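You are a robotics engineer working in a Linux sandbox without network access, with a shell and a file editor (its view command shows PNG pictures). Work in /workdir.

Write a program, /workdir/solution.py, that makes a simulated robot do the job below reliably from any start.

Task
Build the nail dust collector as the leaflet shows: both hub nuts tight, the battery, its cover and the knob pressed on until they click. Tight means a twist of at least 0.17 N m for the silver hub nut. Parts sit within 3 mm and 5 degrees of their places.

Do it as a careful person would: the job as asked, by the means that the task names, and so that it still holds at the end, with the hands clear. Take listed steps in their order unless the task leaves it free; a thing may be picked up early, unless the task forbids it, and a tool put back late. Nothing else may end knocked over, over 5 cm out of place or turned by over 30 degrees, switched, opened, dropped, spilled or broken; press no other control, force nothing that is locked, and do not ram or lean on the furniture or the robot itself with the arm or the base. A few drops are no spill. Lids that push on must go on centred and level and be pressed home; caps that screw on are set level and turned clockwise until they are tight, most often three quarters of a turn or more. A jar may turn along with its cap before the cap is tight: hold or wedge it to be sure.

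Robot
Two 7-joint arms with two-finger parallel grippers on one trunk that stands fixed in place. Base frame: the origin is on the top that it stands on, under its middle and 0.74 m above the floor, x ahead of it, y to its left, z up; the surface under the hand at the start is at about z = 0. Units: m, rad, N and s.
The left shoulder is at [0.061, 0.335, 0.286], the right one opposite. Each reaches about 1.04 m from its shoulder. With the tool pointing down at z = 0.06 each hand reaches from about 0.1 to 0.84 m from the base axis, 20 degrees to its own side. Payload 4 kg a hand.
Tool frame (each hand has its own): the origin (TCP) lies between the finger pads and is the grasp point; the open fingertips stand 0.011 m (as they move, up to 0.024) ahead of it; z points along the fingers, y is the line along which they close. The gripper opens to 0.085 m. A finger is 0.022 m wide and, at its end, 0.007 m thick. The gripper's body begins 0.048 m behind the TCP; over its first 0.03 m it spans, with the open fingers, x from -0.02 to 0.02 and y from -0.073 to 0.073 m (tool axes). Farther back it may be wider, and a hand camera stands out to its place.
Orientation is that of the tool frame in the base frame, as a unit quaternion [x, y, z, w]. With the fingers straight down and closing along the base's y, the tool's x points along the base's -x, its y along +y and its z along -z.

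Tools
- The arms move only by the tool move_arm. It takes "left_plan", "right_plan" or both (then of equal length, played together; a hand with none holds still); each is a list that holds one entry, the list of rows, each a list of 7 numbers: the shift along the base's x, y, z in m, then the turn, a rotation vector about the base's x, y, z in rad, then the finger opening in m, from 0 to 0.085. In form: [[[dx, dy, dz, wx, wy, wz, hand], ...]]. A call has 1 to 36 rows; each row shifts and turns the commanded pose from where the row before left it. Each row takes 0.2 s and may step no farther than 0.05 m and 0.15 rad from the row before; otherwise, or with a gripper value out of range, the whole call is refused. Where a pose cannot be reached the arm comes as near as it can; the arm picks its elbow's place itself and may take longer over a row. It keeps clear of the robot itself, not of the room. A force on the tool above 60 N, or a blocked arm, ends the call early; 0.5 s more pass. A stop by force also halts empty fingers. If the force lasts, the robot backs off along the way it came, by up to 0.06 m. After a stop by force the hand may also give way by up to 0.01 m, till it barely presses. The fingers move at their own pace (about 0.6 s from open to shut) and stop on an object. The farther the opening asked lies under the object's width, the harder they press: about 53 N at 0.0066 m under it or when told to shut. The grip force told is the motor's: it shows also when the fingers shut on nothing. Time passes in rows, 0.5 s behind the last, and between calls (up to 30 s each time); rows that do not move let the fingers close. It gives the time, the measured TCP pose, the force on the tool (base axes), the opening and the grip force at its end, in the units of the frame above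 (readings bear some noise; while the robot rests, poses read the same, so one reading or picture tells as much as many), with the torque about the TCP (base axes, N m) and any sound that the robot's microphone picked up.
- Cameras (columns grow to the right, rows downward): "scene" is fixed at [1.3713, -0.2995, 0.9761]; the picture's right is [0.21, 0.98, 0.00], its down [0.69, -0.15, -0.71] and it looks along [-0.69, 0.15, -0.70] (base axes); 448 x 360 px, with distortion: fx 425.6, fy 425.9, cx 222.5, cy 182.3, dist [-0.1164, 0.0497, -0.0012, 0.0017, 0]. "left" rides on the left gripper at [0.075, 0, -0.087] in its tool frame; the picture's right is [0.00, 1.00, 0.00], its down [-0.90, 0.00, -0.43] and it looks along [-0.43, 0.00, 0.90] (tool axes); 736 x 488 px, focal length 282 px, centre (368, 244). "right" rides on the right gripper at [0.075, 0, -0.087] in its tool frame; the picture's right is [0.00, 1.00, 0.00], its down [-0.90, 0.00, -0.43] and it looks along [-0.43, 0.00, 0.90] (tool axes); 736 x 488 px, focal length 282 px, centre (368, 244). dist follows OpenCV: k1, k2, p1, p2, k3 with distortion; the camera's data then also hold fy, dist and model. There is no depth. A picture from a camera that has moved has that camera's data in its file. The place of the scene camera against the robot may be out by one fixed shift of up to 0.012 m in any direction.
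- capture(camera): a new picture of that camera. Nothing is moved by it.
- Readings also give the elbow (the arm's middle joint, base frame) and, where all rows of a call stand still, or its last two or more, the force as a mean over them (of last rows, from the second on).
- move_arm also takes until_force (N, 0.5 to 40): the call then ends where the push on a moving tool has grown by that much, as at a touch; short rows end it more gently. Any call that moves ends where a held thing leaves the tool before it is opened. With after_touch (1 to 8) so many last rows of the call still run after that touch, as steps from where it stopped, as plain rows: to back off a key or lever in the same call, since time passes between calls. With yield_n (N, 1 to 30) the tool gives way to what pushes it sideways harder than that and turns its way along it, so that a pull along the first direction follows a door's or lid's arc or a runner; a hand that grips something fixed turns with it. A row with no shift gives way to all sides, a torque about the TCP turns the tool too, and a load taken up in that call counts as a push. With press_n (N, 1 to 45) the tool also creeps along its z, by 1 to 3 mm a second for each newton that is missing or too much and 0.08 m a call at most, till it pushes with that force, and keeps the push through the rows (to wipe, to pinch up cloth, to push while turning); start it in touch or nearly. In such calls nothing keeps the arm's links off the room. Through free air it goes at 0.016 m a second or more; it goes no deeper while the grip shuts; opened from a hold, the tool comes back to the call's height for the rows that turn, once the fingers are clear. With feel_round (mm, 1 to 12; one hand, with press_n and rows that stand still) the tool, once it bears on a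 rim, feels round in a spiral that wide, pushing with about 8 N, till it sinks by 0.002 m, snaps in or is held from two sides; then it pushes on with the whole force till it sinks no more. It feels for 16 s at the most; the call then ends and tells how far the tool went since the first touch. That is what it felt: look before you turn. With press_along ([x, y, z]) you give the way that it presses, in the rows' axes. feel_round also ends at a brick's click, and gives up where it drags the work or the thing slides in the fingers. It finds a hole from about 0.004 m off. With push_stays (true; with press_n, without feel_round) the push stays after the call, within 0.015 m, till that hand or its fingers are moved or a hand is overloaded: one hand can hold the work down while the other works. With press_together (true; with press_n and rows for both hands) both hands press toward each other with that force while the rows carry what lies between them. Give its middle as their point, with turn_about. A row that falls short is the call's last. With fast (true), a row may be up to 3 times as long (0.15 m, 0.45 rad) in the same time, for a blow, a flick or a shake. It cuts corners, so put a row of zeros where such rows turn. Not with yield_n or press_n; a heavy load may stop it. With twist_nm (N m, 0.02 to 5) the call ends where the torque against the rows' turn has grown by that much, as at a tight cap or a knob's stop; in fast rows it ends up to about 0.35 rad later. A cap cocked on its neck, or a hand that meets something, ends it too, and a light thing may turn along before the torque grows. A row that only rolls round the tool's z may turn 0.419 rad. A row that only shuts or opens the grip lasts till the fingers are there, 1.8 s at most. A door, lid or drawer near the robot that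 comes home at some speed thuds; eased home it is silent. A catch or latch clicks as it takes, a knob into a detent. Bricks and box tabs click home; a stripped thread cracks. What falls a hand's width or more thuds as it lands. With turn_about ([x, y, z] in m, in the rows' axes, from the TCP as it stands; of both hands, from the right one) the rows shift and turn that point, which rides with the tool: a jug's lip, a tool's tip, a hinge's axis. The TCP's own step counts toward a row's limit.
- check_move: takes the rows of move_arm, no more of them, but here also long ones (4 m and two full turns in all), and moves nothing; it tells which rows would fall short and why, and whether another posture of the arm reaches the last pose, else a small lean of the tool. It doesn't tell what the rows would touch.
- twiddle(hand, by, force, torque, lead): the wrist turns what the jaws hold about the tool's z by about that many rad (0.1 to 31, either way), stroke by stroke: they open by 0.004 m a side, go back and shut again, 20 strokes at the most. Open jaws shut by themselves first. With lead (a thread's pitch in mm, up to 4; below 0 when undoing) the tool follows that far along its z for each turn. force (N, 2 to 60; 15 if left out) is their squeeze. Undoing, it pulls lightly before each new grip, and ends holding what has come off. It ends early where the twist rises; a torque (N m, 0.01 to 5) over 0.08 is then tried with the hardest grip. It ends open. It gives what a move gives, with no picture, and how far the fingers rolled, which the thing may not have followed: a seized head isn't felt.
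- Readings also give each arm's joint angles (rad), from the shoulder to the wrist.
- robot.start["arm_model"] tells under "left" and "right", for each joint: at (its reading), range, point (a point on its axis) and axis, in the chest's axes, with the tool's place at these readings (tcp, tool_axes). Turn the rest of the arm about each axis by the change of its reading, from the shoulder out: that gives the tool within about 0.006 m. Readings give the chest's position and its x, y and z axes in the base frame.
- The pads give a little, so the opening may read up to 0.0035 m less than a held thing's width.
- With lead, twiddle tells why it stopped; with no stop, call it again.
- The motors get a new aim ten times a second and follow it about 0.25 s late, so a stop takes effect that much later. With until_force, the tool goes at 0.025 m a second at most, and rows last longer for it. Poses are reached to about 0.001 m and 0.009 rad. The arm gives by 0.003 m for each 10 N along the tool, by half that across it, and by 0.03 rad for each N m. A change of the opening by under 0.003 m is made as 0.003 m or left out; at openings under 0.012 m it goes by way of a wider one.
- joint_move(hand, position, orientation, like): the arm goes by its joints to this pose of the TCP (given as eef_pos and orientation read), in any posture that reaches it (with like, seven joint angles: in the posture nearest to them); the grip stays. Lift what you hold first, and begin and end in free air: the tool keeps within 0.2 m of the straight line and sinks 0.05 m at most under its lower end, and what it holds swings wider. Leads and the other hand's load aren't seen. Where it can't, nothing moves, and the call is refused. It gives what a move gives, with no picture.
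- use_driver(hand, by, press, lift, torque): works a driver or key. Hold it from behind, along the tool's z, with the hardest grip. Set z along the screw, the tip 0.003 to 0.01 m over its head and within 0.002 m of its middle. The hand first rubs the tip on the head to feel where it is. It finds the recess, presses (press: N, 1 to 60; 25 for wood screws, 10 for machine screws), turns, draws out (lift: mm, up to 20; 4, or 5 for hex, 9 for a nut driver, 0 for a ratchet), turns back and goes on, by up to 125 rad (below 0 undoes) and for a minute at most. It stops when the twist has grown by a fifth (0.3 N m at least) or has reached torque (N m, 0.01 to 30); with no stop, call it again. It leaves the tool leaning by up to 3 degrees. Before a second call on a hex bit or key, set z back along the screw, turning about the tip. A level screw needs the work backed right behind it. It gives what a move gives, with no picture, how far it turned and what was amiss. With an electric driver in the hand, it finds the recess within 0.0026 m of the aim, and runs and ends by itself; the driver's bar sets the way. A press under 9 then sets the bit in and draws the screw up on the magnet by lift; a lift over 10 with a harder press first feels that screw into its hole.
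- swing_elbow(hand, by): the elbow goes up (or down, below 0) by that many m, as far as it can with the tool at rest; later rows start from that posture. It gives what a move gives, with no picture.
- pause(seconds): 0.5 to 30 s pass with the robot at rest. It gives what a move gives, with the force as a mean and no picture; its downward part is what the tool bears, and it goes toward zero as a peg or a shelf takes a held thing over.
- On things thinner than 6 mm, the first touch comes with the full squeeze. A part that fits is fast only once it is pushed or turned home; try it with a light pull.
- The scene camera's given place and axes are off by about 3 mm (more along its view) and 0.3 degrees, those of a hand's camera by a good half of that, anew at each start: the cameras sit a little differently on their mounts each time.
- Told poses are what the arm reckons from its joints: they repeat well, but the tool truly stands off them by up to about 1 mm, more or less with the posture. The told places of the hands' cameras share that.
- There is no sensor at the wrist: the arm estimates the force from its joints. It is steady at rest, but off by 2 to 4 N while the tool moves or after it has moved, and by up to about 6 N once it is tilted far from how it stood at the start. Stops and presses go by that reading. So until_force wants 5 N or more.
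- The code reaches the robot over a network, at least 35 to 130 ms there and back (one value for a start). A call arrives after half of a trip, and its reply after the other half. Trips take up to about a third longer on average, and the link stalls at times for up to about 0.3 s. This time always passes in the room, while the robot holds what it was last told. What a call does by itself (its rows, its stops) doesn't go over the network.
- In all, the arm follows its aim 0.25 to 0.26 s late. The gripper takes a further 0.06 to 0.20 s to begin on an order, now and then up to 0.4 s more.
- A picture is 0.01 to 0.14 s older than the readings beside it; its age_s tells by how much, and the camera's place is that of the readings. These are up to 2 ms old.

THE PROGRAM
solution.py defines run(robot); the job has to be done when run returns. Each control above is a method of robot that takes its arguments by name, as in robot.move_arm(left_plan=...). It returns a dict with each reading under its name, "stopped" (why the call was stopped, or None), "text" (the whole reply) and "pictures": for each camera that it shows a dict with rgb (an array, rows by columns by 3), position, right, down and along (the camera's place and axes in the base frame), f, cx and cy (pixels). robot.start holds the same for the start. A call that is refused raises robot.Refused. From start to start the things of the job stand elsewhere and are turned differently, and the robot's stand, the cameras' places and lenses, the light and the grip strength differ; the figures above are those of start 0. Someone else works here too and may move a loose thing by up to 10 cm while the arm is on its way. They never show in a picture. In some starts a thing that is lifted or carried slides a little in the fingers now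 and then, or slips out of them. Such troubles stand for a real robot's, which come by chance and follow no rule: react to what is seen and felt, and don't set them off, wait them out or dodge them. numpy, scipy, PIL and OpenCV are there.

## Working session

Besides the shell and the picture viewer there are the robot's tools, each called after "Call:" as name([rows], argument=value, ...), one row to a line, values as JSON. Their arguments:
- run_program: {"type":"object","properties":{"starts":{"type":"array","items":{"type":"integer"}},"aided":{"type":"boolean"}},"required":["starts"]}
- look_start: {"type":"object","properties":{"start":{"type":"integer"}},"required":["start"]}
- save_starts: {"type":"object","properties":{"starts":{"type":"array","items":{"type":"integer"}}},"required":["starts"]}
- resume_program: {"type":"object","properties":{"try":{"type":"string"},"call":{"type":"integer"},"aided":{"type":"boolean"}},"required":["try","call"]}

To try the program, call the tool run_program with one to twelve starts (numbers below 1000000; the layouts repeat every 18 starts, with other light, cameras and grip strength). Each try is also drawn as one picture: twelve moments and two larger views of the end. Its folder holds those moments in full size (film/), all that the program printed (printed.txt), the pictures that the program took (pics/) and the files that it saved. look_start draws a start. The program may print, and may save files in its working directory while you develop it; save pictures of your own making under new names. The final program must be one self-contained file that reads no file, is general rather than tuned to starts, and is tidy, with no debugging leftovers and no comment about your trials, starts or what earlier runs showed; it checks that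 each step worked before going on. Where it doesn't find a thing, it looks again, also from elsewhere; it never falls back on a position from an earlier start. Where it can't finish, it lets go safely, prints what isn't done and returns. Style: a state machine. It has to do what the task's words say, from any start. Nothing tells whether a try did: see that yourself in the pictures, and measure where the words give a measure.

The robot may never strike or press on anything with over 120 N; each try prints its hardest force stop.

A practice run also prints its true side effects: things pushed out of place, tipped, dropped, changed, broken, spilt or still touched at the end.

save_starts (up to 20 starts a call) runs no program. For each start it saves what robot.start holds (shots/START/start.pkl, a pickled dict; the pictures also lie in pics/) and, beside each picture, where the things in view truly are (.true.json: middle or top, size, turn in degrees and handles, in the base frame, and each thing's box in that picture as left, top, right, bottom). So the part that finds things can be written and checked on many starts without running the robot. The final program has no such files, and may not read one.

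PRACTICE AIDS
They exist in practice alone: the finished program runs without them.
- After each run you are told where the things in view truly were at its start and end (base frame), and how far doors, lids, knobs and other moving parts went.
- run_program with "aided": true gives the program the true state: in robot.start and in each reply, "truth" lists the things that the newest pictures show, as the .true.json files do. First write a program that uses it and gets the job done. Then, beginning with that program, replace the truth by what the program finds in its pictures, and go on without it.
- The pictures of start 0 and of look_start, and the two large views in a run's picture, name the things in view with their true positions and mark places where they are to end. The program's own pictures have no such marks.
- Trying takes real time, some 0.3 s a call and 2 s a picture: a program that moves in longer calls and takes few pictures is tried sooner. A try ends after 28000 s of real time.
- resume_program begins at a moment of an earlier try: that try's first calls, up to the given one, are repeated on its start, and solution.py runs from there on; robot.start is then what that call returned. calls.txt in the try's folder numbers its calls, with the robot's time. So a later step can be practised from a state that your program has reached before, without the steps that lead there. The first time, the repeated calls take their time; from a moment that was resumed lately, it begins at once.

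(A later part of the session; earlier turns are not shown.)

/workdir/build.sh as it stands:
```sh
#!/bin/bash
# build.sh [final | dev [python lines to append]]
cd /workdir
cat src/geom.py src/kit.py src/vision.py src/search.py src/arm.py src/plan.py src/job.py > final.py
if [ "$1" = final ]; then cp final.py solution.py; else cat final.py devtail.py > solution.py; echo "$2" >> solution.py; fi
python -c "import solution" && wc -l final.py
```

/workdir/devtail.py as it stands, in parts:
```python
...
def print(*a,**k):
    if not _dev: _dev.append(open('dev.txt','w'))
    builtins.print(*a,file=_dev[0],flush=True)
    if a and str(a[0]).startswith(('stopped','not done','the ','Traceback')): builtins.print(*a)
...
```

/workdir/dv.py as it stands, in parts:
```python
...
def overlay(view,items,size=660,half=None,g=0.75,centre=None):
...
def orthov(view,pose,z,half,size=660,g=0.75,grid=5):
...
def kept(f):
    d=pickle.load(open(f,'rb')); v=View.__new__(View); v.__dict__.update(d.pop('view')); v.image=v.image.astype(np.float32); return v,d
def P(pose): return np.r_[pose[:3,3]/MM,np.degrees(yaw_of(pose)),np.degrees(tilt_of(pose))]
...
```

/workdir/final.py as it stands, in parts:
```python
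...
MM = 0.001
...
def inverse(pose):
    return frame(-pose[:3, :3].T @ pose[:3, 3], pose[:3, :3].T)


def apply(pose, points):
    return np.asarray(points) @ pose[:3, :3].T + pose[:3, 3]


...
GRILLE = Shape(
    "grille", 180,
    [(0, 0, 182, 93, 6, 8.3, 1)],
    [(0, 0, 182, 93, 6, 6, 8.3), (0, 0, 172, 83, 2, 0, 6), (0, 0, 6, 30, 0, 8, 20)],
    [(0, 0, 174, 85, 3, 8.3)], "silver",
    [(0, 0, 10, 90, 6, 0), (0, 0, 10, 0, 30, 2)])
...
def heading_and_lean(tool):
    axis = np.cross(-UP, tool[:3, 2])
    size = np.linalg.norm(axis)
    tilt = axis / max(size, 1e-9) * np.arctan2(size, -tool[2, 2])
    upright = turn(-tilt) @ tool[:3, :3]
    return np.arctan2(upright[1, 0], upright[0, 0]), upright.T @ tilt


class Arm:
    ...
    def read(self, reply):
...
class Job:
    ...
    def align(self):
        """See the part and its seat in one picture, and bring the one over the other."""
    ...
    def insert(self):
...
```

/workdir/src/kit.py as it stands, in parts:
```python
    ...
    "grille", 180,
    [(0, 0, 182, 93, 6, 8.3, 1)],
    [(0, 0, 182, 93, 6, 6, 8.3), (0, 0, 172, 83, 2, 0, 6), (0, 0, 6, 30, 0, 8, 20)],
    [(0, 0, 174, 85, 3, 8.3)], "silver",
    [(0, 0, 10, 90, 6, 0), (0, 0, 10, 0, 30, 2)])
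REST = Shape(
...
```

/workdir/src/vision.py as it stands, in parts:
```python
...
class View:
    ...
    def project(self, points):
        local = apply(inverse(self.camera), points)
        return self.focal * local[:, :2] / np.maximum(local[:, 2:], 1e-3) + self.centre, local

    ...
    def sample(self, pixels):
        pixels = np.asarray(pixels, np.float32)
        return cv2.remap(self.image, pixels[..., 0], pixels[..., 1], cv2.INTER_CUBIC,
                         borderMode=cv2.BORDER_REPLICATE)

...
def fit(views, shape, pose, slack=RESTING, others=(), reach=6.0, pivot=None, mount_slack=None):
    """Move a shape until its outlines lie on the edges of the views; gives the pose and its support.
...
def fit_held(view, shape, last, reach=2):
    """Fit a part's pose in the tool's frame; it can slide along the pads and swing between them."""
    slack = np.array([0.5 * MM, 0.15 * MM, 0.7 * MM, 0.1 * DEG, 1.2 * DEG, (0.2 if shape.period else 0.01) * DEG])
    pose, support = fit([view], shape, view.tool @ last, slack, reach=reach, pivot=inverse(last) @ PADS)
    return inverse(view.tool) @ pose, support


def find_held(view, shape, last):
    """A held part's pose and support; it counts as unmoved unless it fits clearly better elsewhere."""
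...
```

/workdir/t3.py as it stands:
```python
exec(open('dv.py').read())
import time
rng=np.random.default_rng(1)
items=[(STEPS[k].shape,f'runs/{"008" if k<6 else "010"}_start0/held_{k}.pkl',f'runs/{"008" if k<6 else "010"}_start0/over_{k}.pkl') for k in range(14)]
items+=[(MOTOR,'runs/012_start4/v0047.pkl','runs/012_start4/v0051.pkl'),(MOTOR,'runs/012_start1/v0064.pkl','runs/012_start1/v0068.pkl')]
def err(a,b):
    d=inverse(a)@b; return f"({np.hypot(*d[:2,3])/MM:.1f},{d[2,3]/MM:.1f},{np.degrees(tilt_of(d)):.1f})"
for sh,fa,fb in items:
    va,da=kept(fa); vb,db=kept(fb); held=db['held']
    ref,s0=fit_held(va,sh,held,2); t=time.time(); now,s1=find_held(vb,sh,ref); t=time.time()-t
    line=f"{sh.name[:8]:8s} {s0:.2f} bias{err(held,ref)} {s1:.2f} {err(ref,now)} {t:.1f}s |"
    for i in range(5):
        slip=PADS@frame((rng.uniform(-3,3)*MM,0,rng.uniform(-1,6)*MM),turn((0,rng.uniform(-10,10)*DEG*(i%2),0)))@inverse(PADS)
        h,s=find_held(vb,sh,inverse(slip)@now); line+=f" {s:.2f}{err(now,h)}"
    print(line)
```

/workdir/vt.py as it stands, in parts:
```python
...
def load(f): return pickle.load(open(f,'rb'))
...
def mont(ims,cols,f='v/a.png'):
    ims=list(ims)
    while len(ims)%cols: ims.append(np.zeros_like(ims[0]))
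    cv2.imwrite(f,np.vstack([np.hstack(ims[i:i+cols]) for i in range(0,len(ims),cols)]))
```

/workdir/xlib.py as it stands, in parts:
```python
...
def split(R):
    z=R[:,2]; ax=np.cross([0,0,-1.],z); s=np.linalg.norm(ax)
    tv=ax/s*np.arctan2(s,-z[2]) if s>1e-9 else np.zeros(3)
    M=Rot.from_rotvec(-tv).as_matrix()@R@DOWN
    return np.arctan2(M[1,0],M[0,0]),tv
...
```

View /workdir/runs/013_start2/film.png

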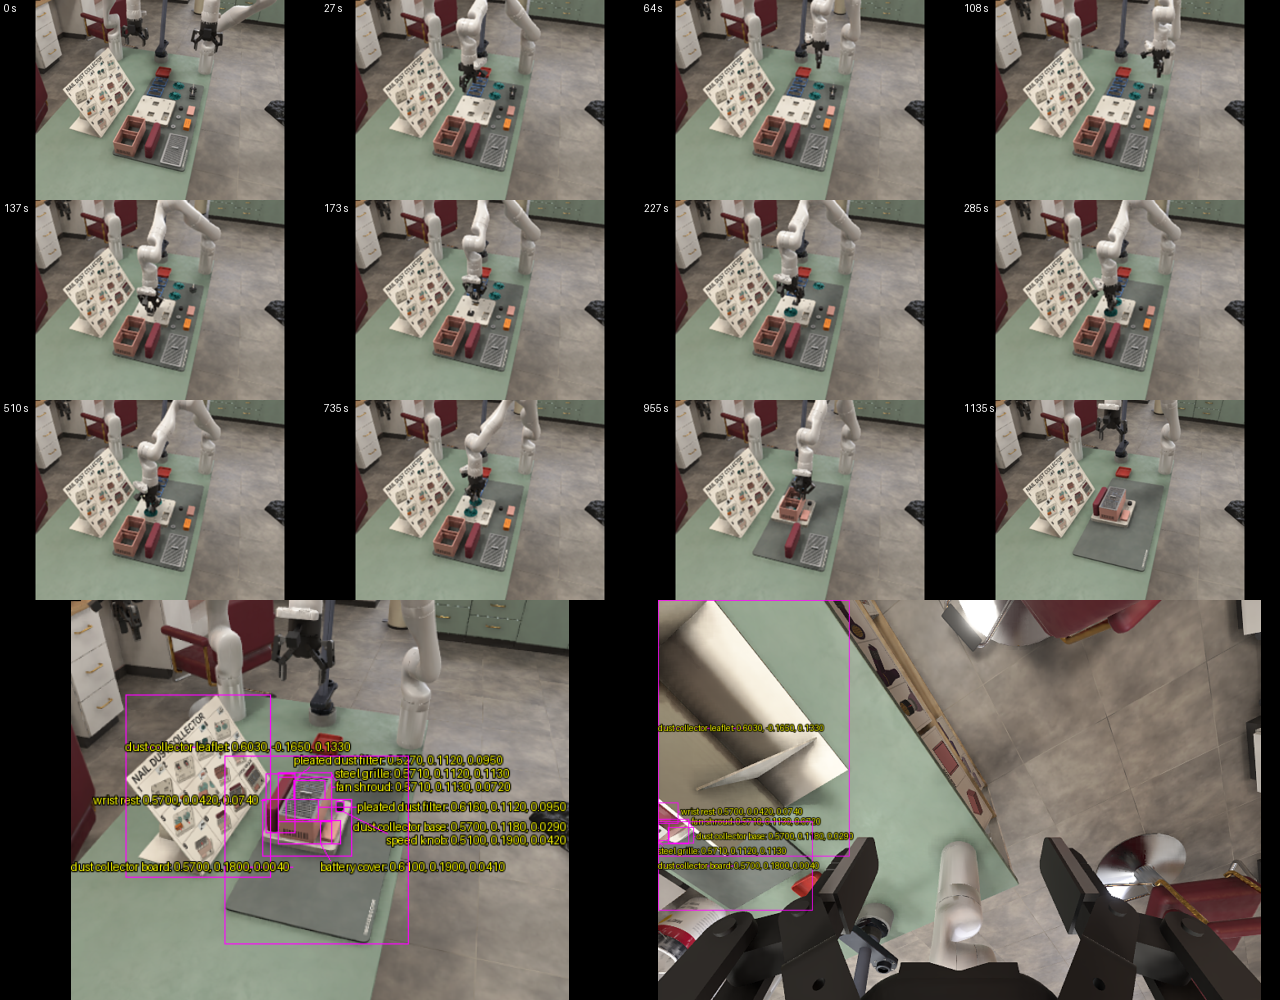

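```bash
cd /workdir && grep -n -B22 -A40 "slipped out" runs/013_start2/dev.txt | cut -c1-190
```

```text
21-    detect wrist rest 0.008 2.6 s [(0.7, 792, 178, 0), (0.7, 792, 178, 0), (0.65, 792, 178, 0), (0.52, 831, 178, 0)]
22-    detect grille 0.008 4.5 s [(0.92, 792, 284, 1), (0.92, 792, 283, 0), (0.86, 800, 283, 0), (0.74, 843, 283, -180)]
23-    detect filter 0.008 2.1 s [(0.88, 400, 74, -180), (0.88, 400, 74, 0), (0.88, 400, 75, -180), (0.88, 400, 74, 0)]
24-    detect motor 0.008 7.7 s [(0.8, 323, 290, 46), (0.8, 323, 290, 46), (0.78, 385, 295, 6), (0.78, 385, 295, 6)]
25-    detect battery 0.008 4.3 s [(0.85, 625, 310, -180), (0.85, 625, 310, 180), (0.85, 625, 310, 0), (0.85, 625, 309, 0)]
26-    detect impeller 0.008 0.8 s [(0.82, 400, 195, 0), (0.82, 400, 195, -6), (0.82, 400, 194, 0), (0.82, 400, 194, 2)]
27-    detect battery cover 0.008 2.5 s [(0.72, 510, 309, 0), (0.72, 510, 310, 0), (0.72, 510, 309, 0), (0.46, 869, 380, 0)]
28-    detect knob 0.008 1.2 s [(0.93, 505, 253, -1), (0.93, 505, 252, 1), (0.93, 505, 252, -1), (0.39, 775, 61, 0)]
29-    detect hub nut 0.008 1.0 s [(0.91, 580, 255, -5), (0.91, 580, 254, -2), (0.88, 656, 244, 2), (0.88, 656, 243, 0)]
30-== 0 approach call 38 t 65.4 real 83
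31-    lower -0.4 [0.  0.2 0.5] [-0.57 -0.39]
32-    look 42
33-    fit motor 0.72 [ 0.28 -0.12  0.    0.03  0.  ]
34-    detect motor 0.008000022724901128 0.3 s [(0.65, 385, 295, 6)]
35-== 0 pick call 42 t 90.8 real 101
36-    lower -0.6 [ 0.7  0.  -0.2] [-0.16 -0.2 ]
37-    look 47
38-    fit motor 0.83 [-0.33  0.02  0.   -0.06  0.  ]
39-    fit motor 0.84 [0.17 0.   0.23 0.   0.06]
40-== 0 carry call 47 t 98.1 real 114
41-      ! 48 stopped in row 4 (left hand): the held thing left the tool; the commanded pose is now the measured one
42-== 0 recover call 48 t 99.6 real 117
43:the motor slipped out
44-== 0 survey call 49 t 100.8 real 118
45-    look 52
46-    look 55
47-    detect motor 0.008 1.2 s [(0.76, 378, 287, 5), (0.76, 378, 286, 5), (0.31, 198, 460, 47), (0.3, 211, 475, 48)]
48-    detect motor 0.034 1.1 s [(0.51, 295, 130, 1), (0.51, 295, 99, -2), (0.5, 329, 99, -2), (0.39, 327, 484, 16)]
49-    detect motor 0.0 1.1 s [(0.61, 377, 284, 5), (0.33, 377, 289, 4), (0.3, 206, 482, 47), (0.29, 178, 474, 6)]
50-== 0 approach call 55 t 108.8 real 128
51-    lower -0.1 [ 0.5 -0.4  0.4] [0.09 0.52]
52-    look 59
53-    fit motor 0.7 [ 0.31 -0.1   0.    0.42  0.  ]
54-    detect motor 0.008000183319501166 0.3 s [(0.63, 379, 287, 5)]
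55-== 0 pick call 59 t 117.9 real 134
56-    lower 0.8 [0.7 0.9 1.1] [-0.23  0.09]
57-    look 64
58-    fit motor 0.84 [-0.22  0.06  0.   -0.1   0.  ]
59-    fit motor 0.85 [ 0.12 -0.    0.14 -0.    0.06]
60-== 0 carry call 64 t 125.9 real 145
61-== 0 align call 66 t 130.4 real 150
62-    look 68
63-    held 0.81 slid [0.07 0.   0.01] [0.02 0.12 0.  ]
64-    fit base 0.82 [-0.13  0.19  0.    0.04  0.  ]
65-    lower -0.1 [-0.3  0.5 -0.5] [ 0.93 -0.09]
66-== 0 align call 70 t 134.3 real 155
67-    look 72
68-    held 0.81 slid [ 0.01 -0.03  0.  ] [0.   0.02 0.02]
69-    fit base 0.85 [-0.34 -0.06  0.    0.01  0.  ]
70-== 0 insert call 72 t 135.3 real 158
71-    lower -0.0 [-0.7 -0.1  0.4] [-0.4 -0.1]
72-== 0 inspect call 79 t 146.5 real 171
73-    lower -0.9 [-1.2  0.   2.6] [ 0.15 -0.  ]
74-    look 84
75-    fit base 0.81 [ 0.37 -0.18  0.   -0.05  0.  ]
76-    fit motor 0.58 [0.36 0.09 0.   0.29 0.  ]
77-step 1: motor fitted
78-== 1 approach call 84 t 150.7 real 174
79-    lower -0.4 [-0.5 -0.4  1.2] [ 0.16 -0.51]
80-    look 89
81-    fit motor 0.78 [ 0.39 -0.15  0.   -0.5   0.  ]
82-    detect motor 0.00800021687606928 0.3 s [(0.7, 323, 290, 46), (0.43, 329, 283, 45), (0.43, 221, 380, 39), (0.39, 230, 387, 41)]
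83-== 1 pick call 89 t 157.3 real 179
--
348-    held 0.92 slid [ 0.01  0.03 -0.05] [-0.02  0.1   0.02]
349-    fit base 0.82 [-0.06  0.1   0.    0.06  0.  ]
350-== 10 insert call 428 t 978.6 real 1535
351-    lower -0.3 [0.3 0.1 0.9] [0.8 0. ]
352-== 10 inspect call 435 t 991.0 real 1550
353-    look 438
354-    fit base 0.84 [ 0.11  0.07  0.   -0.03  0.  ]
355-    fit filter 0.67 [-0.72  2.16 -0.    0.3   0.  ]
356-step 11: filter fitted
357-== 11 approach call 438 t 993.5 real 1552
358-    lower 0.3 [-0.2  0.8  1.4] [ 0.4  -0.62]
359-    look 442
360-    fit filter 0.9 [-0.1   0.34  0.   -0.    0.  ]
361-    detect filter 0.008000326893303645 0.2 s [(0.81, 292, 75, 0), (0.46, 331, 75, 0)]
362-== 11 pick call 442 t 999.0 real 1557
363-    lower -0.6 [0.4 0.1 1.5] [0.01 0.14]
364-    look 447
365-    fit filter 0.89 [ 0.17  0.03  0.   -0.27  0.  ]
366-    fit filter 0.93 [-0.   -0.06  0.47  0.01  0.22]
367-== 11 carry call 447 t 1005.5 real 1565
368-      ! 448 stopped in row 7 (left hand): the held thing left the tool; the commanded pose is now the measured one
369-== 11 recover call 448 t 1007.4 real 1567
370:the filter slipped out
371-== 11 survey call 449 t 1008.6 real 1569
372-    look 452
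373-    look 455
374-    detect filter 0.008 0.4 s [(0.92, 293, 75, 0), (0.92, 293, 75, 0), (0.59, 333, 75, 0)]
375-    detect filter 0.034 0.4 s [(0.22, 292, 65, 0)]
376-    detect filter 0.0 0.4 s [(0.58, 292, 74, 180), (0.56, 293, 76, 0), (0.46, 250, 74, -1), (0.45, 253, 76, -1)]
377-== 11 approach call 455 t 1016.8 real 1577
378-    lower 0.1 [ 0.3 -0.2  0.8] [ 0.3  -0.74]
379-    look 459
380-    fit filter 0.9 [0.36 0.37 0.   0.03 0.  ]
381-    detect filter 0.008000230809906873 0.1 s [(0.81, 293, 75, 0)]
382-== 11 pick call 459 t 1022.5 real 1582
383-    lower -1.2 [ 0.  -0.9  0.8] [ 0.23 -0.01]
384-    look 464
385-    fit filter 0.92 [ 0.17  0.04  0.   -0.1   0.  ]
386-    fit filter 0.94 [ 0.    0.02  0.32 -0.    0.31]
387-== 11 carry call 464 t 1029.2 real 1591
388-== 11 align call 466 t 1034.1 real 1596
389-    look 468
390-    held 0.92 slid [-0.01 -0.02  0.02] [-0.    0.06  0.  ]
391-    fit base 0.85 [-0.63  0.06  0.   -0.1   0.  ]
392-== 11 insert call 468 t 1035.2 real 1599
393-    lower 0.0 [-0.2 -0.7  1.8] [0.9 0.7]
394-== 11 inspect call 475 t 1047.4 real 1614
395-    look 478
396-    fit base 0.82 [ 0.25 -0.16  0.    0.    0.  ]
397-    fit filter 0.63 [ 0.68 -1.42  0.   -0.14  0.  ]
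398-step 12: filter fitted
399-== 12 approach call 478 t 1049.8 real 1616
400-    lower 0.2 [ 0.9 -0.5  2.3] [ 0.23 -0.3 ]
401-    look 482
402-    fit grille 0.86 [ 0.22 -1.01  0.   -0.57  0.  ]
403-    detect grille 0.008001969493752746 0.3 s [(0.53, 843, 416, 0), (0.52, 752, 283, 0), (0.4, 802, 283, -180), (0.4, 867, 283, 0)]
404-    confirm wrist rest [0.51] [791.92 178.41   8.     0.07   0.  ]
405-== 12 pick call 482 t 1055.8 real 1621
406-    lower -1.0 [ 1.5 -0.2  1.8] [-0.3   0.07]
407-    look 487
408-    fit grille 0.88 [0.19 0.19 0.   0.16 0.  ]
409-    fit grille 0.97 [-0.14  0.    0.41 -0.    0.12]
410-== 12 carry call 487 t 1063.1 real 1636
```

```bash
cd /workdir && tail -75 runs/013_start1/dev.txt | cut -c1-150; for s in 1 2 4; do echo start $s; grep -E "^== " runs/013_start$s/dev.txt | awk '{k=$2; a[k]=a[k]" "$3} END{for(i=0;i<15;i++) print i, a[i]}'; grep '!' runs/013_start$s/dev.txt | grep -v rolled; done
```

```text
    look 415
    fit filter 0.91 [ 0.25 -0.08  0.    0.09  0.  ]
    fit filter 0.94 [ 0.04  0.    0.34 -0.    0.03]
== 11 carry call 415 t 950.4 real 1489
== 11 align call 417 t 955.5 real 1496
    look 419
    held 0.92 slid [-1.64 -0.02  5.8 ] [0.   0.04 0.03]
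    fit base 0.9 [ 0.01  0.08  0.   -0.1   0.  ]
== 11 insert call 419 t 956.7 real 1500
    lower 0.1 [-0.9 -0.8  2.1] [1.2 0. ]
== 11 inspect call 426 t 969.6 real 1519
    look 429
    fit base 0.86 [-0.06  0.3   0.    0.04  0.01]
    fit filter 0.84 [-0.85 -0.22  0.    0.09  0.  ]
step 12: filter fitted
== 12 approach call 429 t 972.1 real 1522
    lower 0.1 [-1.2 -0.8  0.9] [-0.08  0.29]
    look 433
    fit grille 0.94 [ 0.81 -0.17  0.    0.13  0.  ]
    detect grille 0.008001060467504683 0.3 s [(0.7, 297, -293, 2), (0.63, 347, -292, 2), (0.55, 246, -295, 2)]
    confirm wrist rest [0.58] [ 292.45 -188.02    8.      1.61    0.  ]
== 12 pick call 433 t 978.3 real 1526
    lower 0.5 [-2.  -1.5  3.1] [-0.49 -0.17]
    look 438
    fit grille 0.88 [-0.2   0.06 -0.   -0.01  0.  ]
    fit grille 0.9 [ 0.01  0.   -0.03  0.    0.14]
== 12 carry call 438 t 985.9 real 1538
== 12 align call 440 t 992.3 real 1546
    look 442
    held 0.89 slid [ 3.7  -0.63 -2.43] [ 0.14 -0.23 -0.14]
    fit base 0.92 [-0.15 -0.79 -0.    0.09  0.  ]
== 12 insert call 442 t 993.4 real 1549
    lower 5.0 [-0.6 -1.5  1.8] [0.3 0.2]
== 12 align call 449 t 1003.9 real 1574
    look 451
    held 0.82 slid [-2.95 -0.59 -0.53] [ 0.13 -0.66 -0.31]
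    fit base 0.94 [ 0.2  -0.09 -0.   -0.01  0.  ]
== 12 insert call 451 t 1005.0 real 1576
    lower 2.7 [-1.7  0.7  1.8] [0.1 0.8]
== 12 inspect call 459 t 1017.1 real 1610
    look 462
    fit base 0.89 [-0.01  0.31 -0.   -0.01  0.  ]
    fit grille 0.89 [-1.13 -1.    0.   -0.    0.  ]
step 13: grille fitted
== 13 approach call 462 t 1019.6 real 1612
    look 465
    fit wrist rest 0.78 [-0.02  0.2  -0.    0.04  0.  ]
    detect wrist rest 0.007998521995369878 0.2 s [(0.7, 292, -188, 2), (0.47, 332, -187, 2), (0.45, 257, -189, 2)]
== 13 pick call 465 t 1022.8 real 1615
    lower 0.1 [-1.2 -0.5  1.3] [-0.22 -0.08]
    look 470
    fit wrist rest 0.72 [-0.16  0.24 -0.    0.14  0.  ]
    fit wrist rest 0.75 [-0.06 -0.03 -0.65  0.    0.08]
== 13 carry call 470 t 1029.4 real 1625
== 13 align call 472 t 1035.0 real 1632
    look 474
    held 0.75 slid [ 0.01 -0.01  0.13] [-0.01 -0.02 -0.03]
    fit base 0.86 [-0.34 -0.12  0.    0.09  0.  ]
    lower -1.5 [-1.6 -0.5 -0.7] [0.97 0.06]
== 13 align call 476 t 1041.7 real 1642
    look 478
    held 0.73 slid [-0.    0.    0.02] [-0.01  0.06 -0.01]
    fit base 0.88 [ 0.35 -0.8   0.   -0.01  0.  ]
== 13 insert call 478 t 1042.8 real 1646
    lower -0.3 [-1.  -0.8 -0.5] [-0.3  0.5]
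== 13 press call 483 t 1050.5 real 1657
    lower 0.4 [-1.8  0.   1.8] [0.01 0.02]
    lower 0.4 [-1.1 -1.5  1.6] [0.21 0.02]
== 13 inspect call 495 t 1069.6 real 1702
    look 498
    fit base 0.78 [-0.43  0.3  -0.   -0.23  0.  ]
    fit wrist rest 0.74 [-0.54  0.62 -0.    0.16  0.  ]
step 14: wrist rest fitted
== 14 withdraw call 498 t 1072.0 real 1705
the dust collector is built
start 1
0  find_base take_position calibrate survey approach pick carry align align insert inspect
1  approach pick carry align insert inspect
2  approach pick carry align insert inspect
3  approach pick carry align insert inspect
4  approach pick carry align insert screw screw screw screw inspect
5  approach pick carry align insert screw screw screw screw inspect
6  approach pick carry align insert press inspect
7  approach pick carry align insert press inspect
8  approach pick carry align insert press inspect
9  approach pick carry align align insert inspect
10  approach pick carry align insert inspect
11  approach pick carry align insert inspect
12  approach pick carry align insert align insert inspect
13  approach pick carry align align insert press inspect
14  withdraw
      ! 167 stopped: the twist at the wrist rose to the torque asked for
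      ! 171 stopped: the twist at the wrist rose to the torque asked for
      ! 217 stopped: the twist at the wrist rose to the torque asked for
      ! 223 stopped: the twist at the wrist rose to the torque asked for
      ! 265 heard: snap
      ! 307 heard: snap
      ! 349 heard: snap
start 2
0  find_base take_position calibrate survey approach pick carry recover survey approach pick carry align align insert inspect
1  approach pick carry align align insert inspect
2  approach pick carry align insert inspect
3  approach pick carry align insert inspect
4  approach pick carry align insert screw screw screw screw screw inspect
5  approach pick carry align insert screw screw screw screw inspect
6  approach pick carry align insert press inspect
7  approach pick carry align insert press inspect
8  approach pick carry align insert press inspect
9  approach pick carry align align insert inspect
10  approach pick carry align insert inspect
11  approach pick carry recover survey approach pick carry align insert inspect
12  approach pick carry align insert inspect
13  approach pick carry align align insert press inspect
14  withdraw
      ! 48 stopped in row 4 (left hand): the held thing left the tool; the commanded pose is now the measured one
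      ! 198 stopped: the twist at the wrist rose to the torque asked for
      ! 203 stopped: the twist at the wrist rose to the torque asked for
      ! 207 stopped: the twist at the wrist rose to the torque asked for
      ! 250 stopped: the twist at the wrist rose to the torque asked for
      ! 254 stopped: the twist at the wrist rose to the torque asked for
      ! 300 heard: snap
      ! 338 heard: snap
      ! 380 heard: snap
      ! 448 stopped in row 7 (left hand): the held thing left the tool; the commanded pose is now the measured one
start 4
0  find_base take_position calibrate survey approach pick carry align align insert inspect
1  approach pick carry align insert inspect
2  approach pick carry align insert inspect
3  approach pick carry align insert inspect
4  approach pick carry align insert screw screw screw screw screw screw inspect
5  approach pick carry align insert screw screw screw screw inspect
6  approach pick carry align insert press inspect
7  approach pick carry align insert press inspect
8  approach pick carry align insert press inspect
9  approach pick carry align align insert inspect
10  approach pick carry align insert inspect
11  approach pick carry align insert inspect
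12  approach pick carry align insert inspect
13  approach pick carry align align insert press inspect
14  withdraw
      ! 170 stopped: the twist at the wrist rose to the torque asked for
      ! 174 stopped: the twist at the wrist rose to the torque asked for
      ! 179 stopped: the twist at the wrist rose to the torque asked for
      ! 185 stopped: the twist at the wrist rose to the torque asked for
      ! 225 stopped: the twist at the wrist rose to the torque asked for
      ! 229 stopped: the twist at the wrist rose to the torque asked for
      ! 275 heard: snap
      ! 316 heard: snap
      ! 358 heard: snap
```

```bash
cd /workdir && cat > t.py <<'E'
exec(open('dv.py').read())
ims=[]
for n in (438,442,451):
    v,d=kept(f'runs/013_start1/v{n:04d}.pkl')
    held=d['held'] if d['held'] is not None else inverse(v.tool)@d['part'][1]
    if n==438: h0=held
    h=held if d['bias'] is None or n==438 else held@inverse(d['bias'])
    print(n,d['state'],P(inverse(h0)@held), v.opening)
    ims.append(overlay(v,[(GRILLE,v.tool@h)],size=640,half=260,centre=(368,260)))
mont(ims,3)
E
python t.py; sed -n 1,30p vt.py
```

```text
438 pick [0. 0. 0. 0. 0.] 0.0319
442 align [-0.2   0.06 -0.   -0.01  0.  ] 0.0319
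451 align [3.72 0.74 1.91 0.11 0.28] 0.0319
import numpy as np, cv2, pickle
def proj(pic,P):
    d=np.atleast_2d(P)-pic['position']; z=d@pic['along']
    return np.c_[pic['cx']+pic['f']*(d@pic['right'])/z,pic['cy']+pic['f']*(d@pic['down'])/z]
def load(f): return pickle.load(open(f,'rb'))
def crop(pic,P,half,size=440):
    uv=proj(pic,P)[0]; r=half*pic['f']/np.linalg.norm(np.array(P)-pic['position'])
    s=size/(2*r); M=np.array([[s,0,size/2-s*uv[0]],[0,s,size/2-s*uv[1]]])
    return cv2.warpAffine(pic['rgb'][:,:,::-1],M,(size,size),flags=cv2.INTER_CUBIC)
def ortho(pic,c,yaw,z,half,res):
    n=int(2*half/res); g=(np.arange(n)-n/2+.5)*res; U,V=np.meshgrid(g,-g)
    P=np.c_[c[0]+np.cos(yaw)*U.ravel()-np.sin(yaw)*V.ravel(),c[1]+np.sin(yaw)*U.ravel()+np.cos(yaw)*V.ravel(),np.full(n*n,z)]
    uv=proj(pic,P).astype(np.float32).reshape(n,n,2)
    return cv2.remap(pic['rgb'][:,:,::-1],uv[...,0],uv[...,1],cv2.INTER_CUBIC)
def gam(im,g=0.6): return (255*(im/255.)**g).astype(np.uint8)
def mont(ims,cols,f='v/a.png'):
    ims=list(ims)
    while len(ims)%cols: ims.append(np.zeros_like(ims[0]))
    cv2.imwrite(f,np.vstack([np.hstack(ims[i:i+cols]) for i in range(0,len(ims),cols)]))
```

View /workdir/v/a.png

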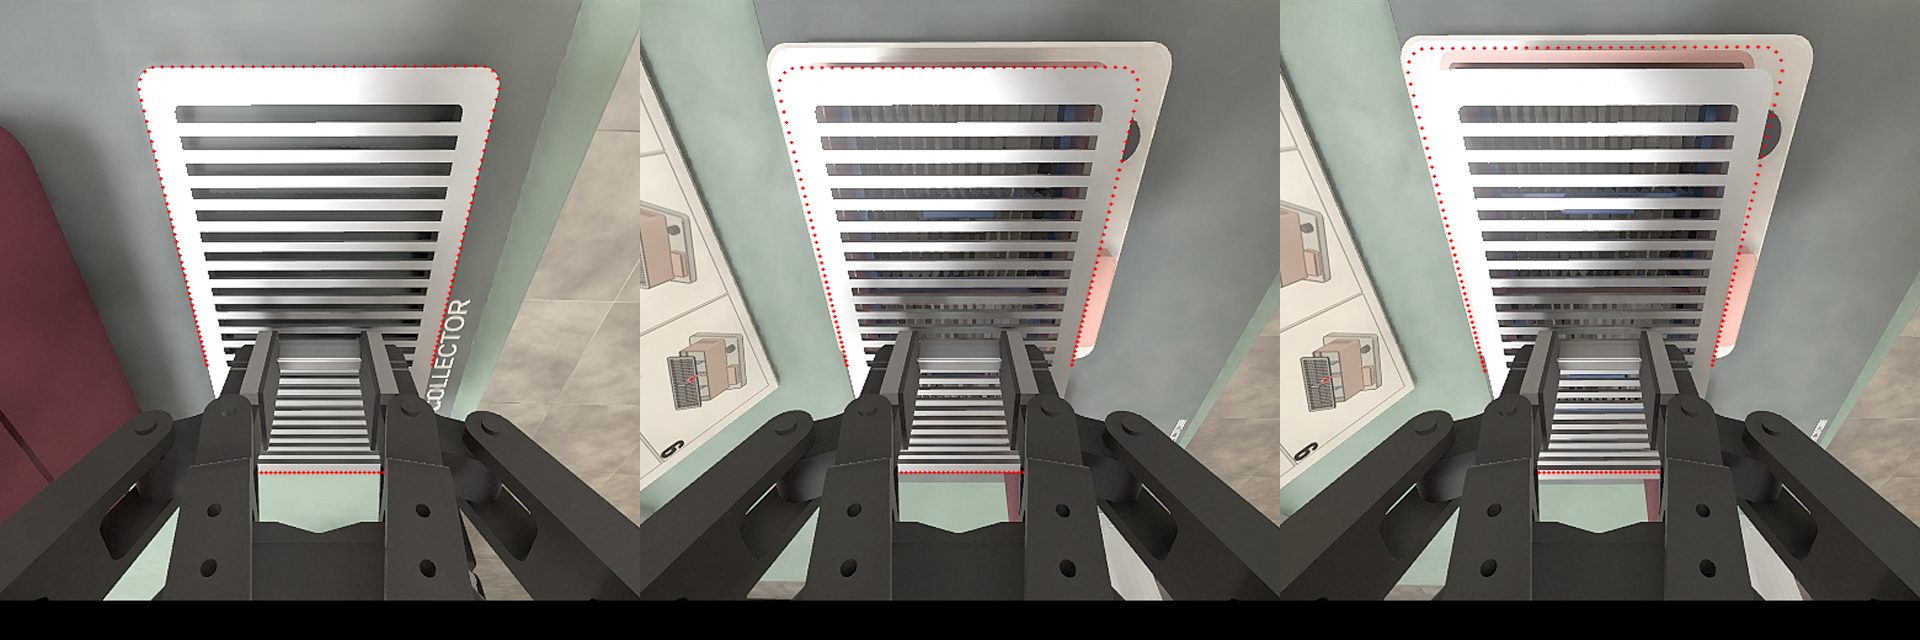

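```bash
cd /workdir && cat > t.py <<'E'
exec(open('dv.py').read())
ims=[]
for f in ('runs/013_start1/v0433.pkl','runs/013_start2/v0482.pkl'):
    v,d=kept(f)
    pose=[p for n,p in d['loose'] if n=='grille'][0]
    pose,s=fit([v],GRILLE,pose); print(s)
    ims.append(orthov(v,pose,8.3*MM,100*MM,size=900))
    xs=np.arange(-92,92,0.1)
    pr=v.sample(v.project(apply(pose,np.c_[xs,np.full(len(xs),25),np.full(len(xs),8.3)]*MM))[0][None])[0].mean(1)
    g=np.gradient(cv2.GaussianBlur(pr[None],(0,0),2)[0])
    pk=[(round(xs[i],1),int(np.sign(g[i]))) for i in range(1,len(xs)-1) if abs(g[i])>1.2 and abs(g[i])>=abs(g[i-1]) and abs(g[i])>abs(g[i+1])]
    print([(float(a),b) for a,b in pk])
mont(ims,2)
E
python t.py
```

```text
0.942980351447782
[(-91.4, 1), (-89.2, -1), (-84.8, 1), (-83.2, -1), (-81.0, 1), (-80.1, -1), (-78.8, 1), (-77.5, -1), (-76.7, 1), (-75.4, -1), (-74.1, 1), (-72.0, 1), (-70.2, 1), (-68.0, -1), (-66.4, 1), (-64.6, 1), (-63.3, -1), (-62.5, 1), (-61.3, -1), (-60.1, 1), (-57.8, 1), (-56.0, -1), (-55.3, 1), (-54.1, -1), (-53.0, 1), (-52.1, -1), (-51.0, 1), (-48.3, 1), (-47.1, -1), (-46.0, 1), (-45.3, -1), (-43.8, 1), (-42.3, -1), (-41.5, 1), (-40.4, -1), (-39.3, 1), (-37.8, -1), (-36.7, 1), (-35.6, -1), (-34.8, 1), (-33.1, -1), (-32.0, 1), (-31.3, -1), (-29.6, 1), (-28.4, -1), (-27.7, 1), (-26.2, -1), (-24.9, 1), (-24.3, -1), (-22.6, 1), (-21.5, -1), (-20.7, 1), (-19.1, -1), (-18.1, 1), (-16.8, -1), (-15.8, 1), (-14.8, -1), (-13.5, 1), (-12.5, -1), (-11.5, 1), (-10.3, -1), (-8.7, 1), (-7.6, -1), (-6.3, 1), (-5.3, -1), (-4.4, 1), (-3.2, -1), (-1.7, 1), (-0.6, -1), (0.6, 1), (1.5, -1), (2.4, 1), (3.0, -1), (4.2, -1), (5.1, 1), (6.1, -1), (7.8, 1), (8.8, -1), (9.7, 1), (11.4, -1), (12.3, 1), (13.2, -1), (14.8, 1), (15.8, -1), (16.7, 1), (18.2, -1), (19.1, 1), (20.0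, -1), (21.6, 1), (22.4, -1), (23.3, 1), (25.5, -1), (26.3, 1), (27.1, -1), (28.6, 1), (29.5, -1), (30.3, 1), (32.4, -1), (33.2, 1), (34.0, -1), (36.7, -1), (37.6, 1), (39.0, -1), (40.0, 1), (41.1, -1), (43.8, -1), (44.6, 1), (46.4, -1), (47.2, 1), (47.9, -1), (49.7, 1), (50.5, -1), (51.3, 1), (53.5, -1), (54.2, 1), (55.0, -1), (57.8, -1), (58.6, 1), (60.2, -1), (60.9, 1), (61.7, -1), (63.7, 1), (64.4, -1), (65.1, 1), (67.2, -1), (67.9, 1), (70.9, 1), (71.6, -1), (72.3, 1), (74.2, -1), (74.9, 1), (77.7, 1), (78.4, -1), (79.1, 1), (82.2, -1), (82.8, 1), (83.5, -1), (90.4, 1), (91.0, -1), (91.7, 1)]
0.8560910260166
[(-91.4, 1), (-82.8, -1), (-80.8, 1), (-79.0, 1), (-76.8, 1), (-75.3, -1), (-72.4, 1), (-69.6, 1), (-68.3, -1), (-65.3, 1), (-62.6, 1), (-61.3, -1), (-58.3, 1), (-55.7, 1), (-54.4, -1), (-51.0, 1), (-47.4, -1), (-45.8, -1), (-44.0, 1), (-42.7, -1), (-41.4, 1), (-40.2, -1), (-37.3, 1), (-33.0, -1), (-30.2, 1), (-27.7, 1), (-26.5, -1), (-24.6, -1), (-23.1, 1), (-21.9, -1), (-20.7, 1), (-19.5, -1), (-16.1, 1), (-12.3, -1), (-9.1, 1), (-5.2, -1), (-3.8, 1), (-3.3, -1), (-1.9, 1), (-0.8, -1), (1.7, -1), (3.6, 1), (5.0, 1), (7.4, 1), (8.6, -1), (11.9, 1), (14.5, 1), (15.7, -1), (19.0, 1), (21.4, 1), (22.5, -1), (26.1, 1), (27.2, -1), (28.3, 1), (29.7, -1), (33.0, 1), (36.7, -1), (40.1, 1), (42.4, 1), (43.6, -1), (45.7, -1), (47.1, 1), (48.4, -1), (49.4, 1), (50.7, -1), (52.7, -1), (54.0, 1), (57.7, -1), (59.0, 1), (60.0, -1), (61.2, 1), (62.1, -1), (64.7, -1), (67.0, -1), (68.2, 1), (69.2, -1), (70.6, 1), (71.5, -1), (72.8, 1), (73.9, -1), (75.1, 1), (76.2, -1), (77.4, 1), (78.8, -1), (80.1, 1), (81.4, -1), (82.7, 1), (90.2, 1), (91.1, -1)]
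```

View /workdir/v/a.png

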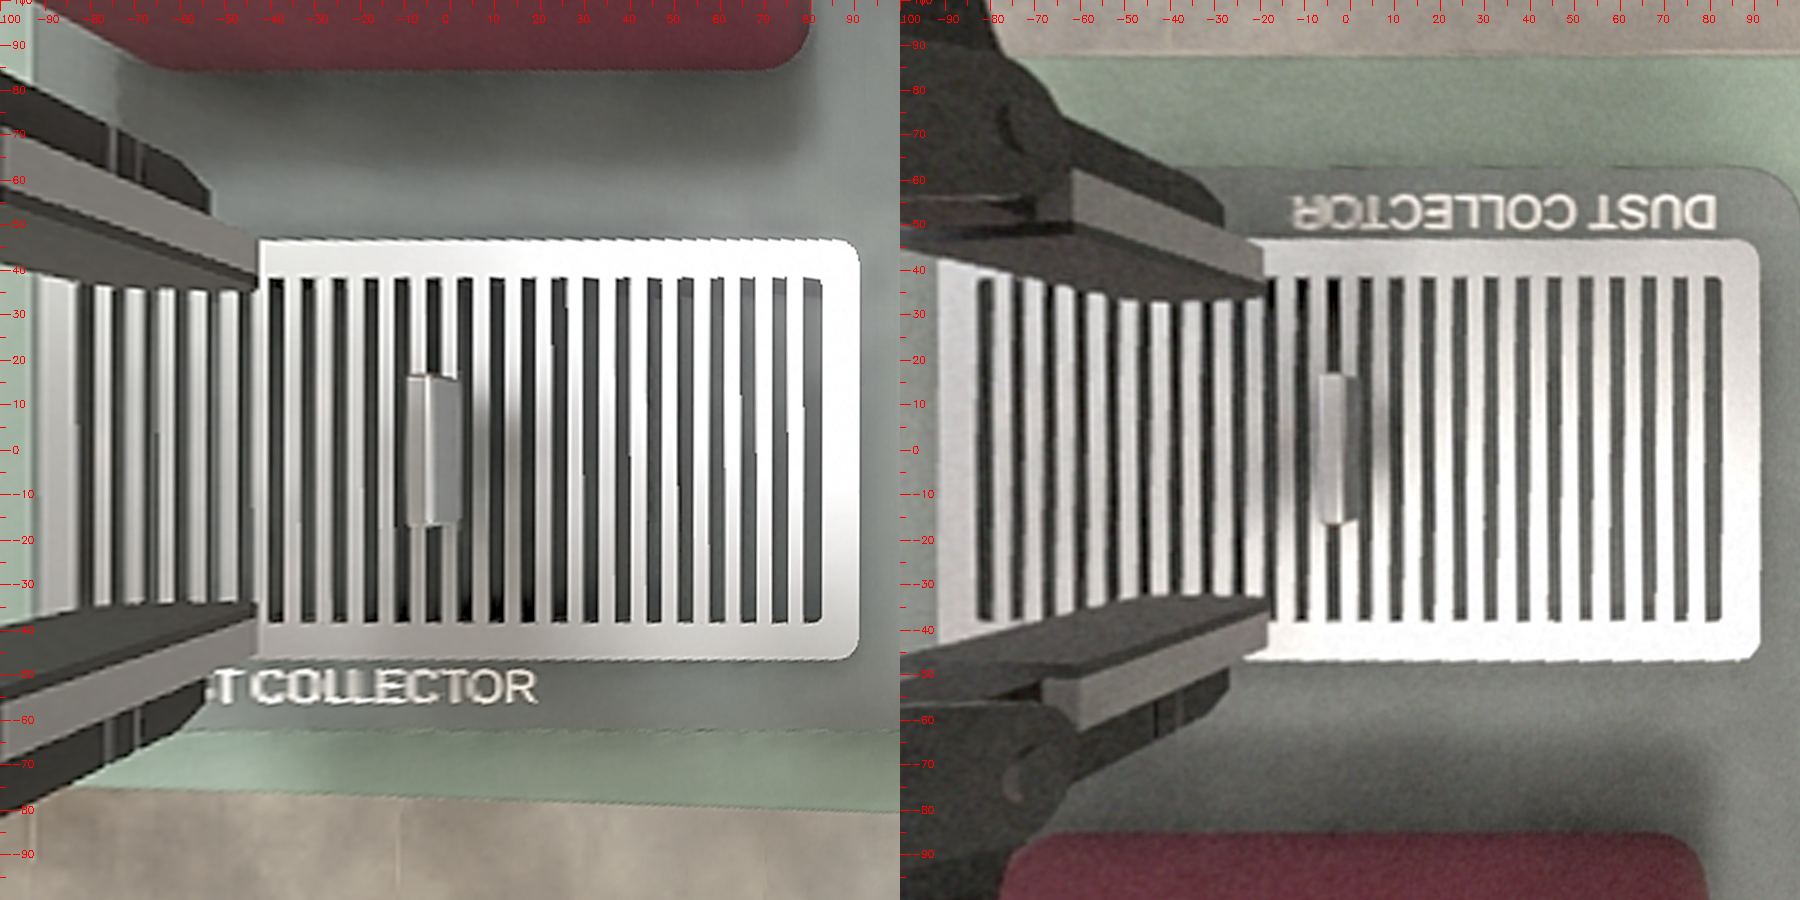

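```bash
cd /workdir && sed -i 's/    \[(0, 0, 182, 93, 6, 8.3, 1)\],/    [(0, 0, 182, 93, 6, 8.3, 1), (0, 0, 165.6, 76.6, 0, 8.3, 0.8)],/' src/kit.py && cat > t.py <<'E'
exec(open('dv.py').read())
for run in sorted(glob.glob('runs/013_start*')):
    line=''
    for f in sorted(glob.glob(run+'/v*.pkl')):
        v,d=kept(f)
        if d['state']=='pick':
            S=[pickle.load(open(g,'rb')) for g in sorted(glob.glob(run+'/s[0-9]*.pkl')) if int(g[-8:-4])<int(f[-8:-4])][-1]
            hl=heading_and_lean(S['grasp']['tool'])
            line+=f"{d['part'][0][:4]} {S['grasp']['width']*1e3:.0f}/{v.opening*1e3:.1f} l{np.degrees(np.linalg.norm(hl[1])):.0f} | "
            if d['done']==12:
                pose,s=fit([v],GRILLE,d['part'][1],reach=4); held=inverse(v.tool)@pose; ref,s0=fit_held(v,GRILLE,held); print('pick',s,s0,P(inverse(held)@ref))
        if d['state']=='align' and d['done']==12:
            h,s=find_held(v,GRILLE,ref); print('  align',s,P(inverse(ref)@h))
    print(line)
E
python t.py; python t3.py | grep grille
```

```text
pick 0.8724313200620841 0.8873648001111828 [ 0.01  0.   -0.02 -0.    0.12]
  align 0.8311244932490879 [-0.02  0.01 -0.05 -0.02  0.03]
  align 0.8366496043244127 [-0.55  0.09  0.12 -0.    2.16]
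moto 32/31.9 l0 | moto 32/31.9 l16 | impe 20/20.1 l0 | impe 20/19.8 l12 | hub  24/24.7 l0 | hub  24/24.7 l0 | batt 64/63.8 l0 | knob 24/23.9 l0 | batt 72/71.4 l0 | shro 4/4.2 l0 | filt 4/4.2 l0 | filt 28/28.1 l16 | gril 30/31.9 l8 | wris 34/33.8 l0 | 
pick 0.8531162706222781 0.9034000120359628 [-0.1   0.    0.39 -0.    0.04]
  align 0.866440329068591 [ 0.02  0.02 -0.11 -0.02  0.06]
moto 32/32.0 l0 | moto 32/32.0 l0 | moto 32/32.0 l4 | impe 20/20.1 l0 | impe 20/19.7 l4 | hub  24/24.8 l0 | hub  24/24.8 l0 | batt 64/63.9 l0 | knob 24/23.5 l0 | batt 72/71.7 l0 | shro 4/4.1 l12 | filt 4/4.1 l0 | filt 4/4.1 l0 | filt 4/4.1 l0 | gril 30/32.0 l8 | wris 34/34.0 l12 | 
pick 0.9382330895143264 0.9416152960995982 [ 0.   -0.02 -0.05  0.    0.12]
  align 0.8531767200528197 [ 0.   -0.03 -0.   -0.    0.01]
moto 32/31.9 l0 | moto 32/31.9 l0 | impe 20/19.5 l0 | impe 20/19.5 l0 | hub  24/23.9 l0 | hub  24/23.9 l0 | batt 64/64.0 l0 | knob 24/23.5 l0 | batt 72/71.6 l0 | shro 4/4.0 l0 | filt 4/4.0 l0 | filt 4/4.0 l0 | gril 6/6.1 l8 | wris 34/34.0 l0 | 
grille   0.94 bias(0.6,0.1,0.2) 0.88 (0.1,-2.4,0.3) 0.8s | 0.88(0.0,-0.0,0.0) 0.88(0.0,-0.0,0.0) 0.88(0.0,-0.0,0.0) 0.88(0.0,-0.0,0.0) 0.88(0.0,-0.0,0.0)
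```

```bash
cd /workdir && sed -i 's/(0, 0, 6, 30, 0, 8, 20)\]/(0, 0, 6, 32, 0, 8, 20)]/; s/(0, 0, 10, 0, 30, 2)\]/(0, 0, 10, 0, 32, 2)]/' src/kit.py && grep -n -A6 "^GRILLE" src/kit.py && ./build.sh dev "" && du -sh runs && df -h . | tail -1
cat > rep.sh <<'E'
#!/bin/bash
# rep.sh NNN : unusual things in the tries of a run
for d in runs/$1_start*; do echo "## $d $(tail -1 $d/printed.txt)"
grep -E "^== " $d/dev.txt | awk '{k=$2; a[k]=a[k]" "$3} END{for(i=0;i<15;i++) {s=a[i]; t=s; sub(/^ find_base take_position calibrate survey/,"",t); if (t !~ /^ approach pick carry align( align)? insert( press| screw screw screw screw)? inspect$/ && t!=" withdraw" && t!="") print "  ",i,s}}'
awk '/^== /{st=$2" "$3" "$5} /!/ && !/rolled|torque asked|heard: snap$/{print "   ["st"]",$0} /held/ && /slid/{g=$0; gsub(/[\[\]]/," ",g); split(g,f," "); m=0; for(i=4;i<=9;i++){x=f[i]<0?-f[i]:f[i]; if(x>m)m=x}; if(m>1.2||f[2]<0.6) print "   ["st"]",$0} /fit /{g=$0; sub(/^ *fit [a-z ]+/,"",g); gsub(/[\[\]]/," ",g); split(g,f," "); if(f[1]<0.55||f[2]^2+f[3]^2>6.2) print "   ["st"]",$0}' $d/dev.txt | sed 's/  */ /g' | cut -c1-150
done
E
chmod +x rep.sh; ./rep.sh 013
```

```text
114:GRILLE = Shape(
115-    "grille", 180,
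116-    [(0, 0, 182, 93, 6, 8.3, 1), (0, 0, 165.6, 76.6, 0, 8.3, 0.8)],
117-    [(0, 0, 182, 93, 6, 6, 8.3), (0, 0, 172, 83, 2, 0, 6), (0, 0, 6, 32, 0, 8, 20)],
118-    [(0, 0, 174, 85, 3, 8.3)], "silver",
119-    [(0, 0, 10, 90, 6, 0), (0, 0, 10, 0, 32, 2)])
120-REST = Shape(
1187 final.py
963M	runs
/dev/vda        252G  2.5G   79G   3% /
## runs/013_start1 done 14 real 1707
   12  approach pick carry align insert align insert inspect
 [11 align 417] held 0.92 slid [-1.64 -0.02 5.8 ] [0. 0.04 0.03]
 [12 align 440] held 0.89 slid [ 3.7 -0.63 -2.43] [ 0.14 -0.23 -0.14]
 [12 align 449] held 0.82 slid [-2.95 -0.59 -0.53] [ 0.13 -0.66 -0.31]
## runs/013_start2 done 14 real 1752
   0  find_base take_position calibrate survey approach pick carry recover survey approach pick carry align align insert inspect
   4  approach pick carry align insert screw screw screw screw screw inspect
   11  approach pick carry recover survey approach pick carry align insert inspect
 [0 carry 47] ! 48 stopped in row 4 (left hand): the held thing left the tool; the commanded pose is now the measured one
 [1 inspect 111] fit motor 0.54 [-0.05 -0.13 0. 0.5 0. ]
 [11 carry 447] ! 448 stopped in row 7 (left hand): the held thing left the tool; the commanded pose is now the measured one
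## runs/013_start4 done 14 real 1706
   4  approach pick carry align insert screw screw screw screw screw screw inspect
```

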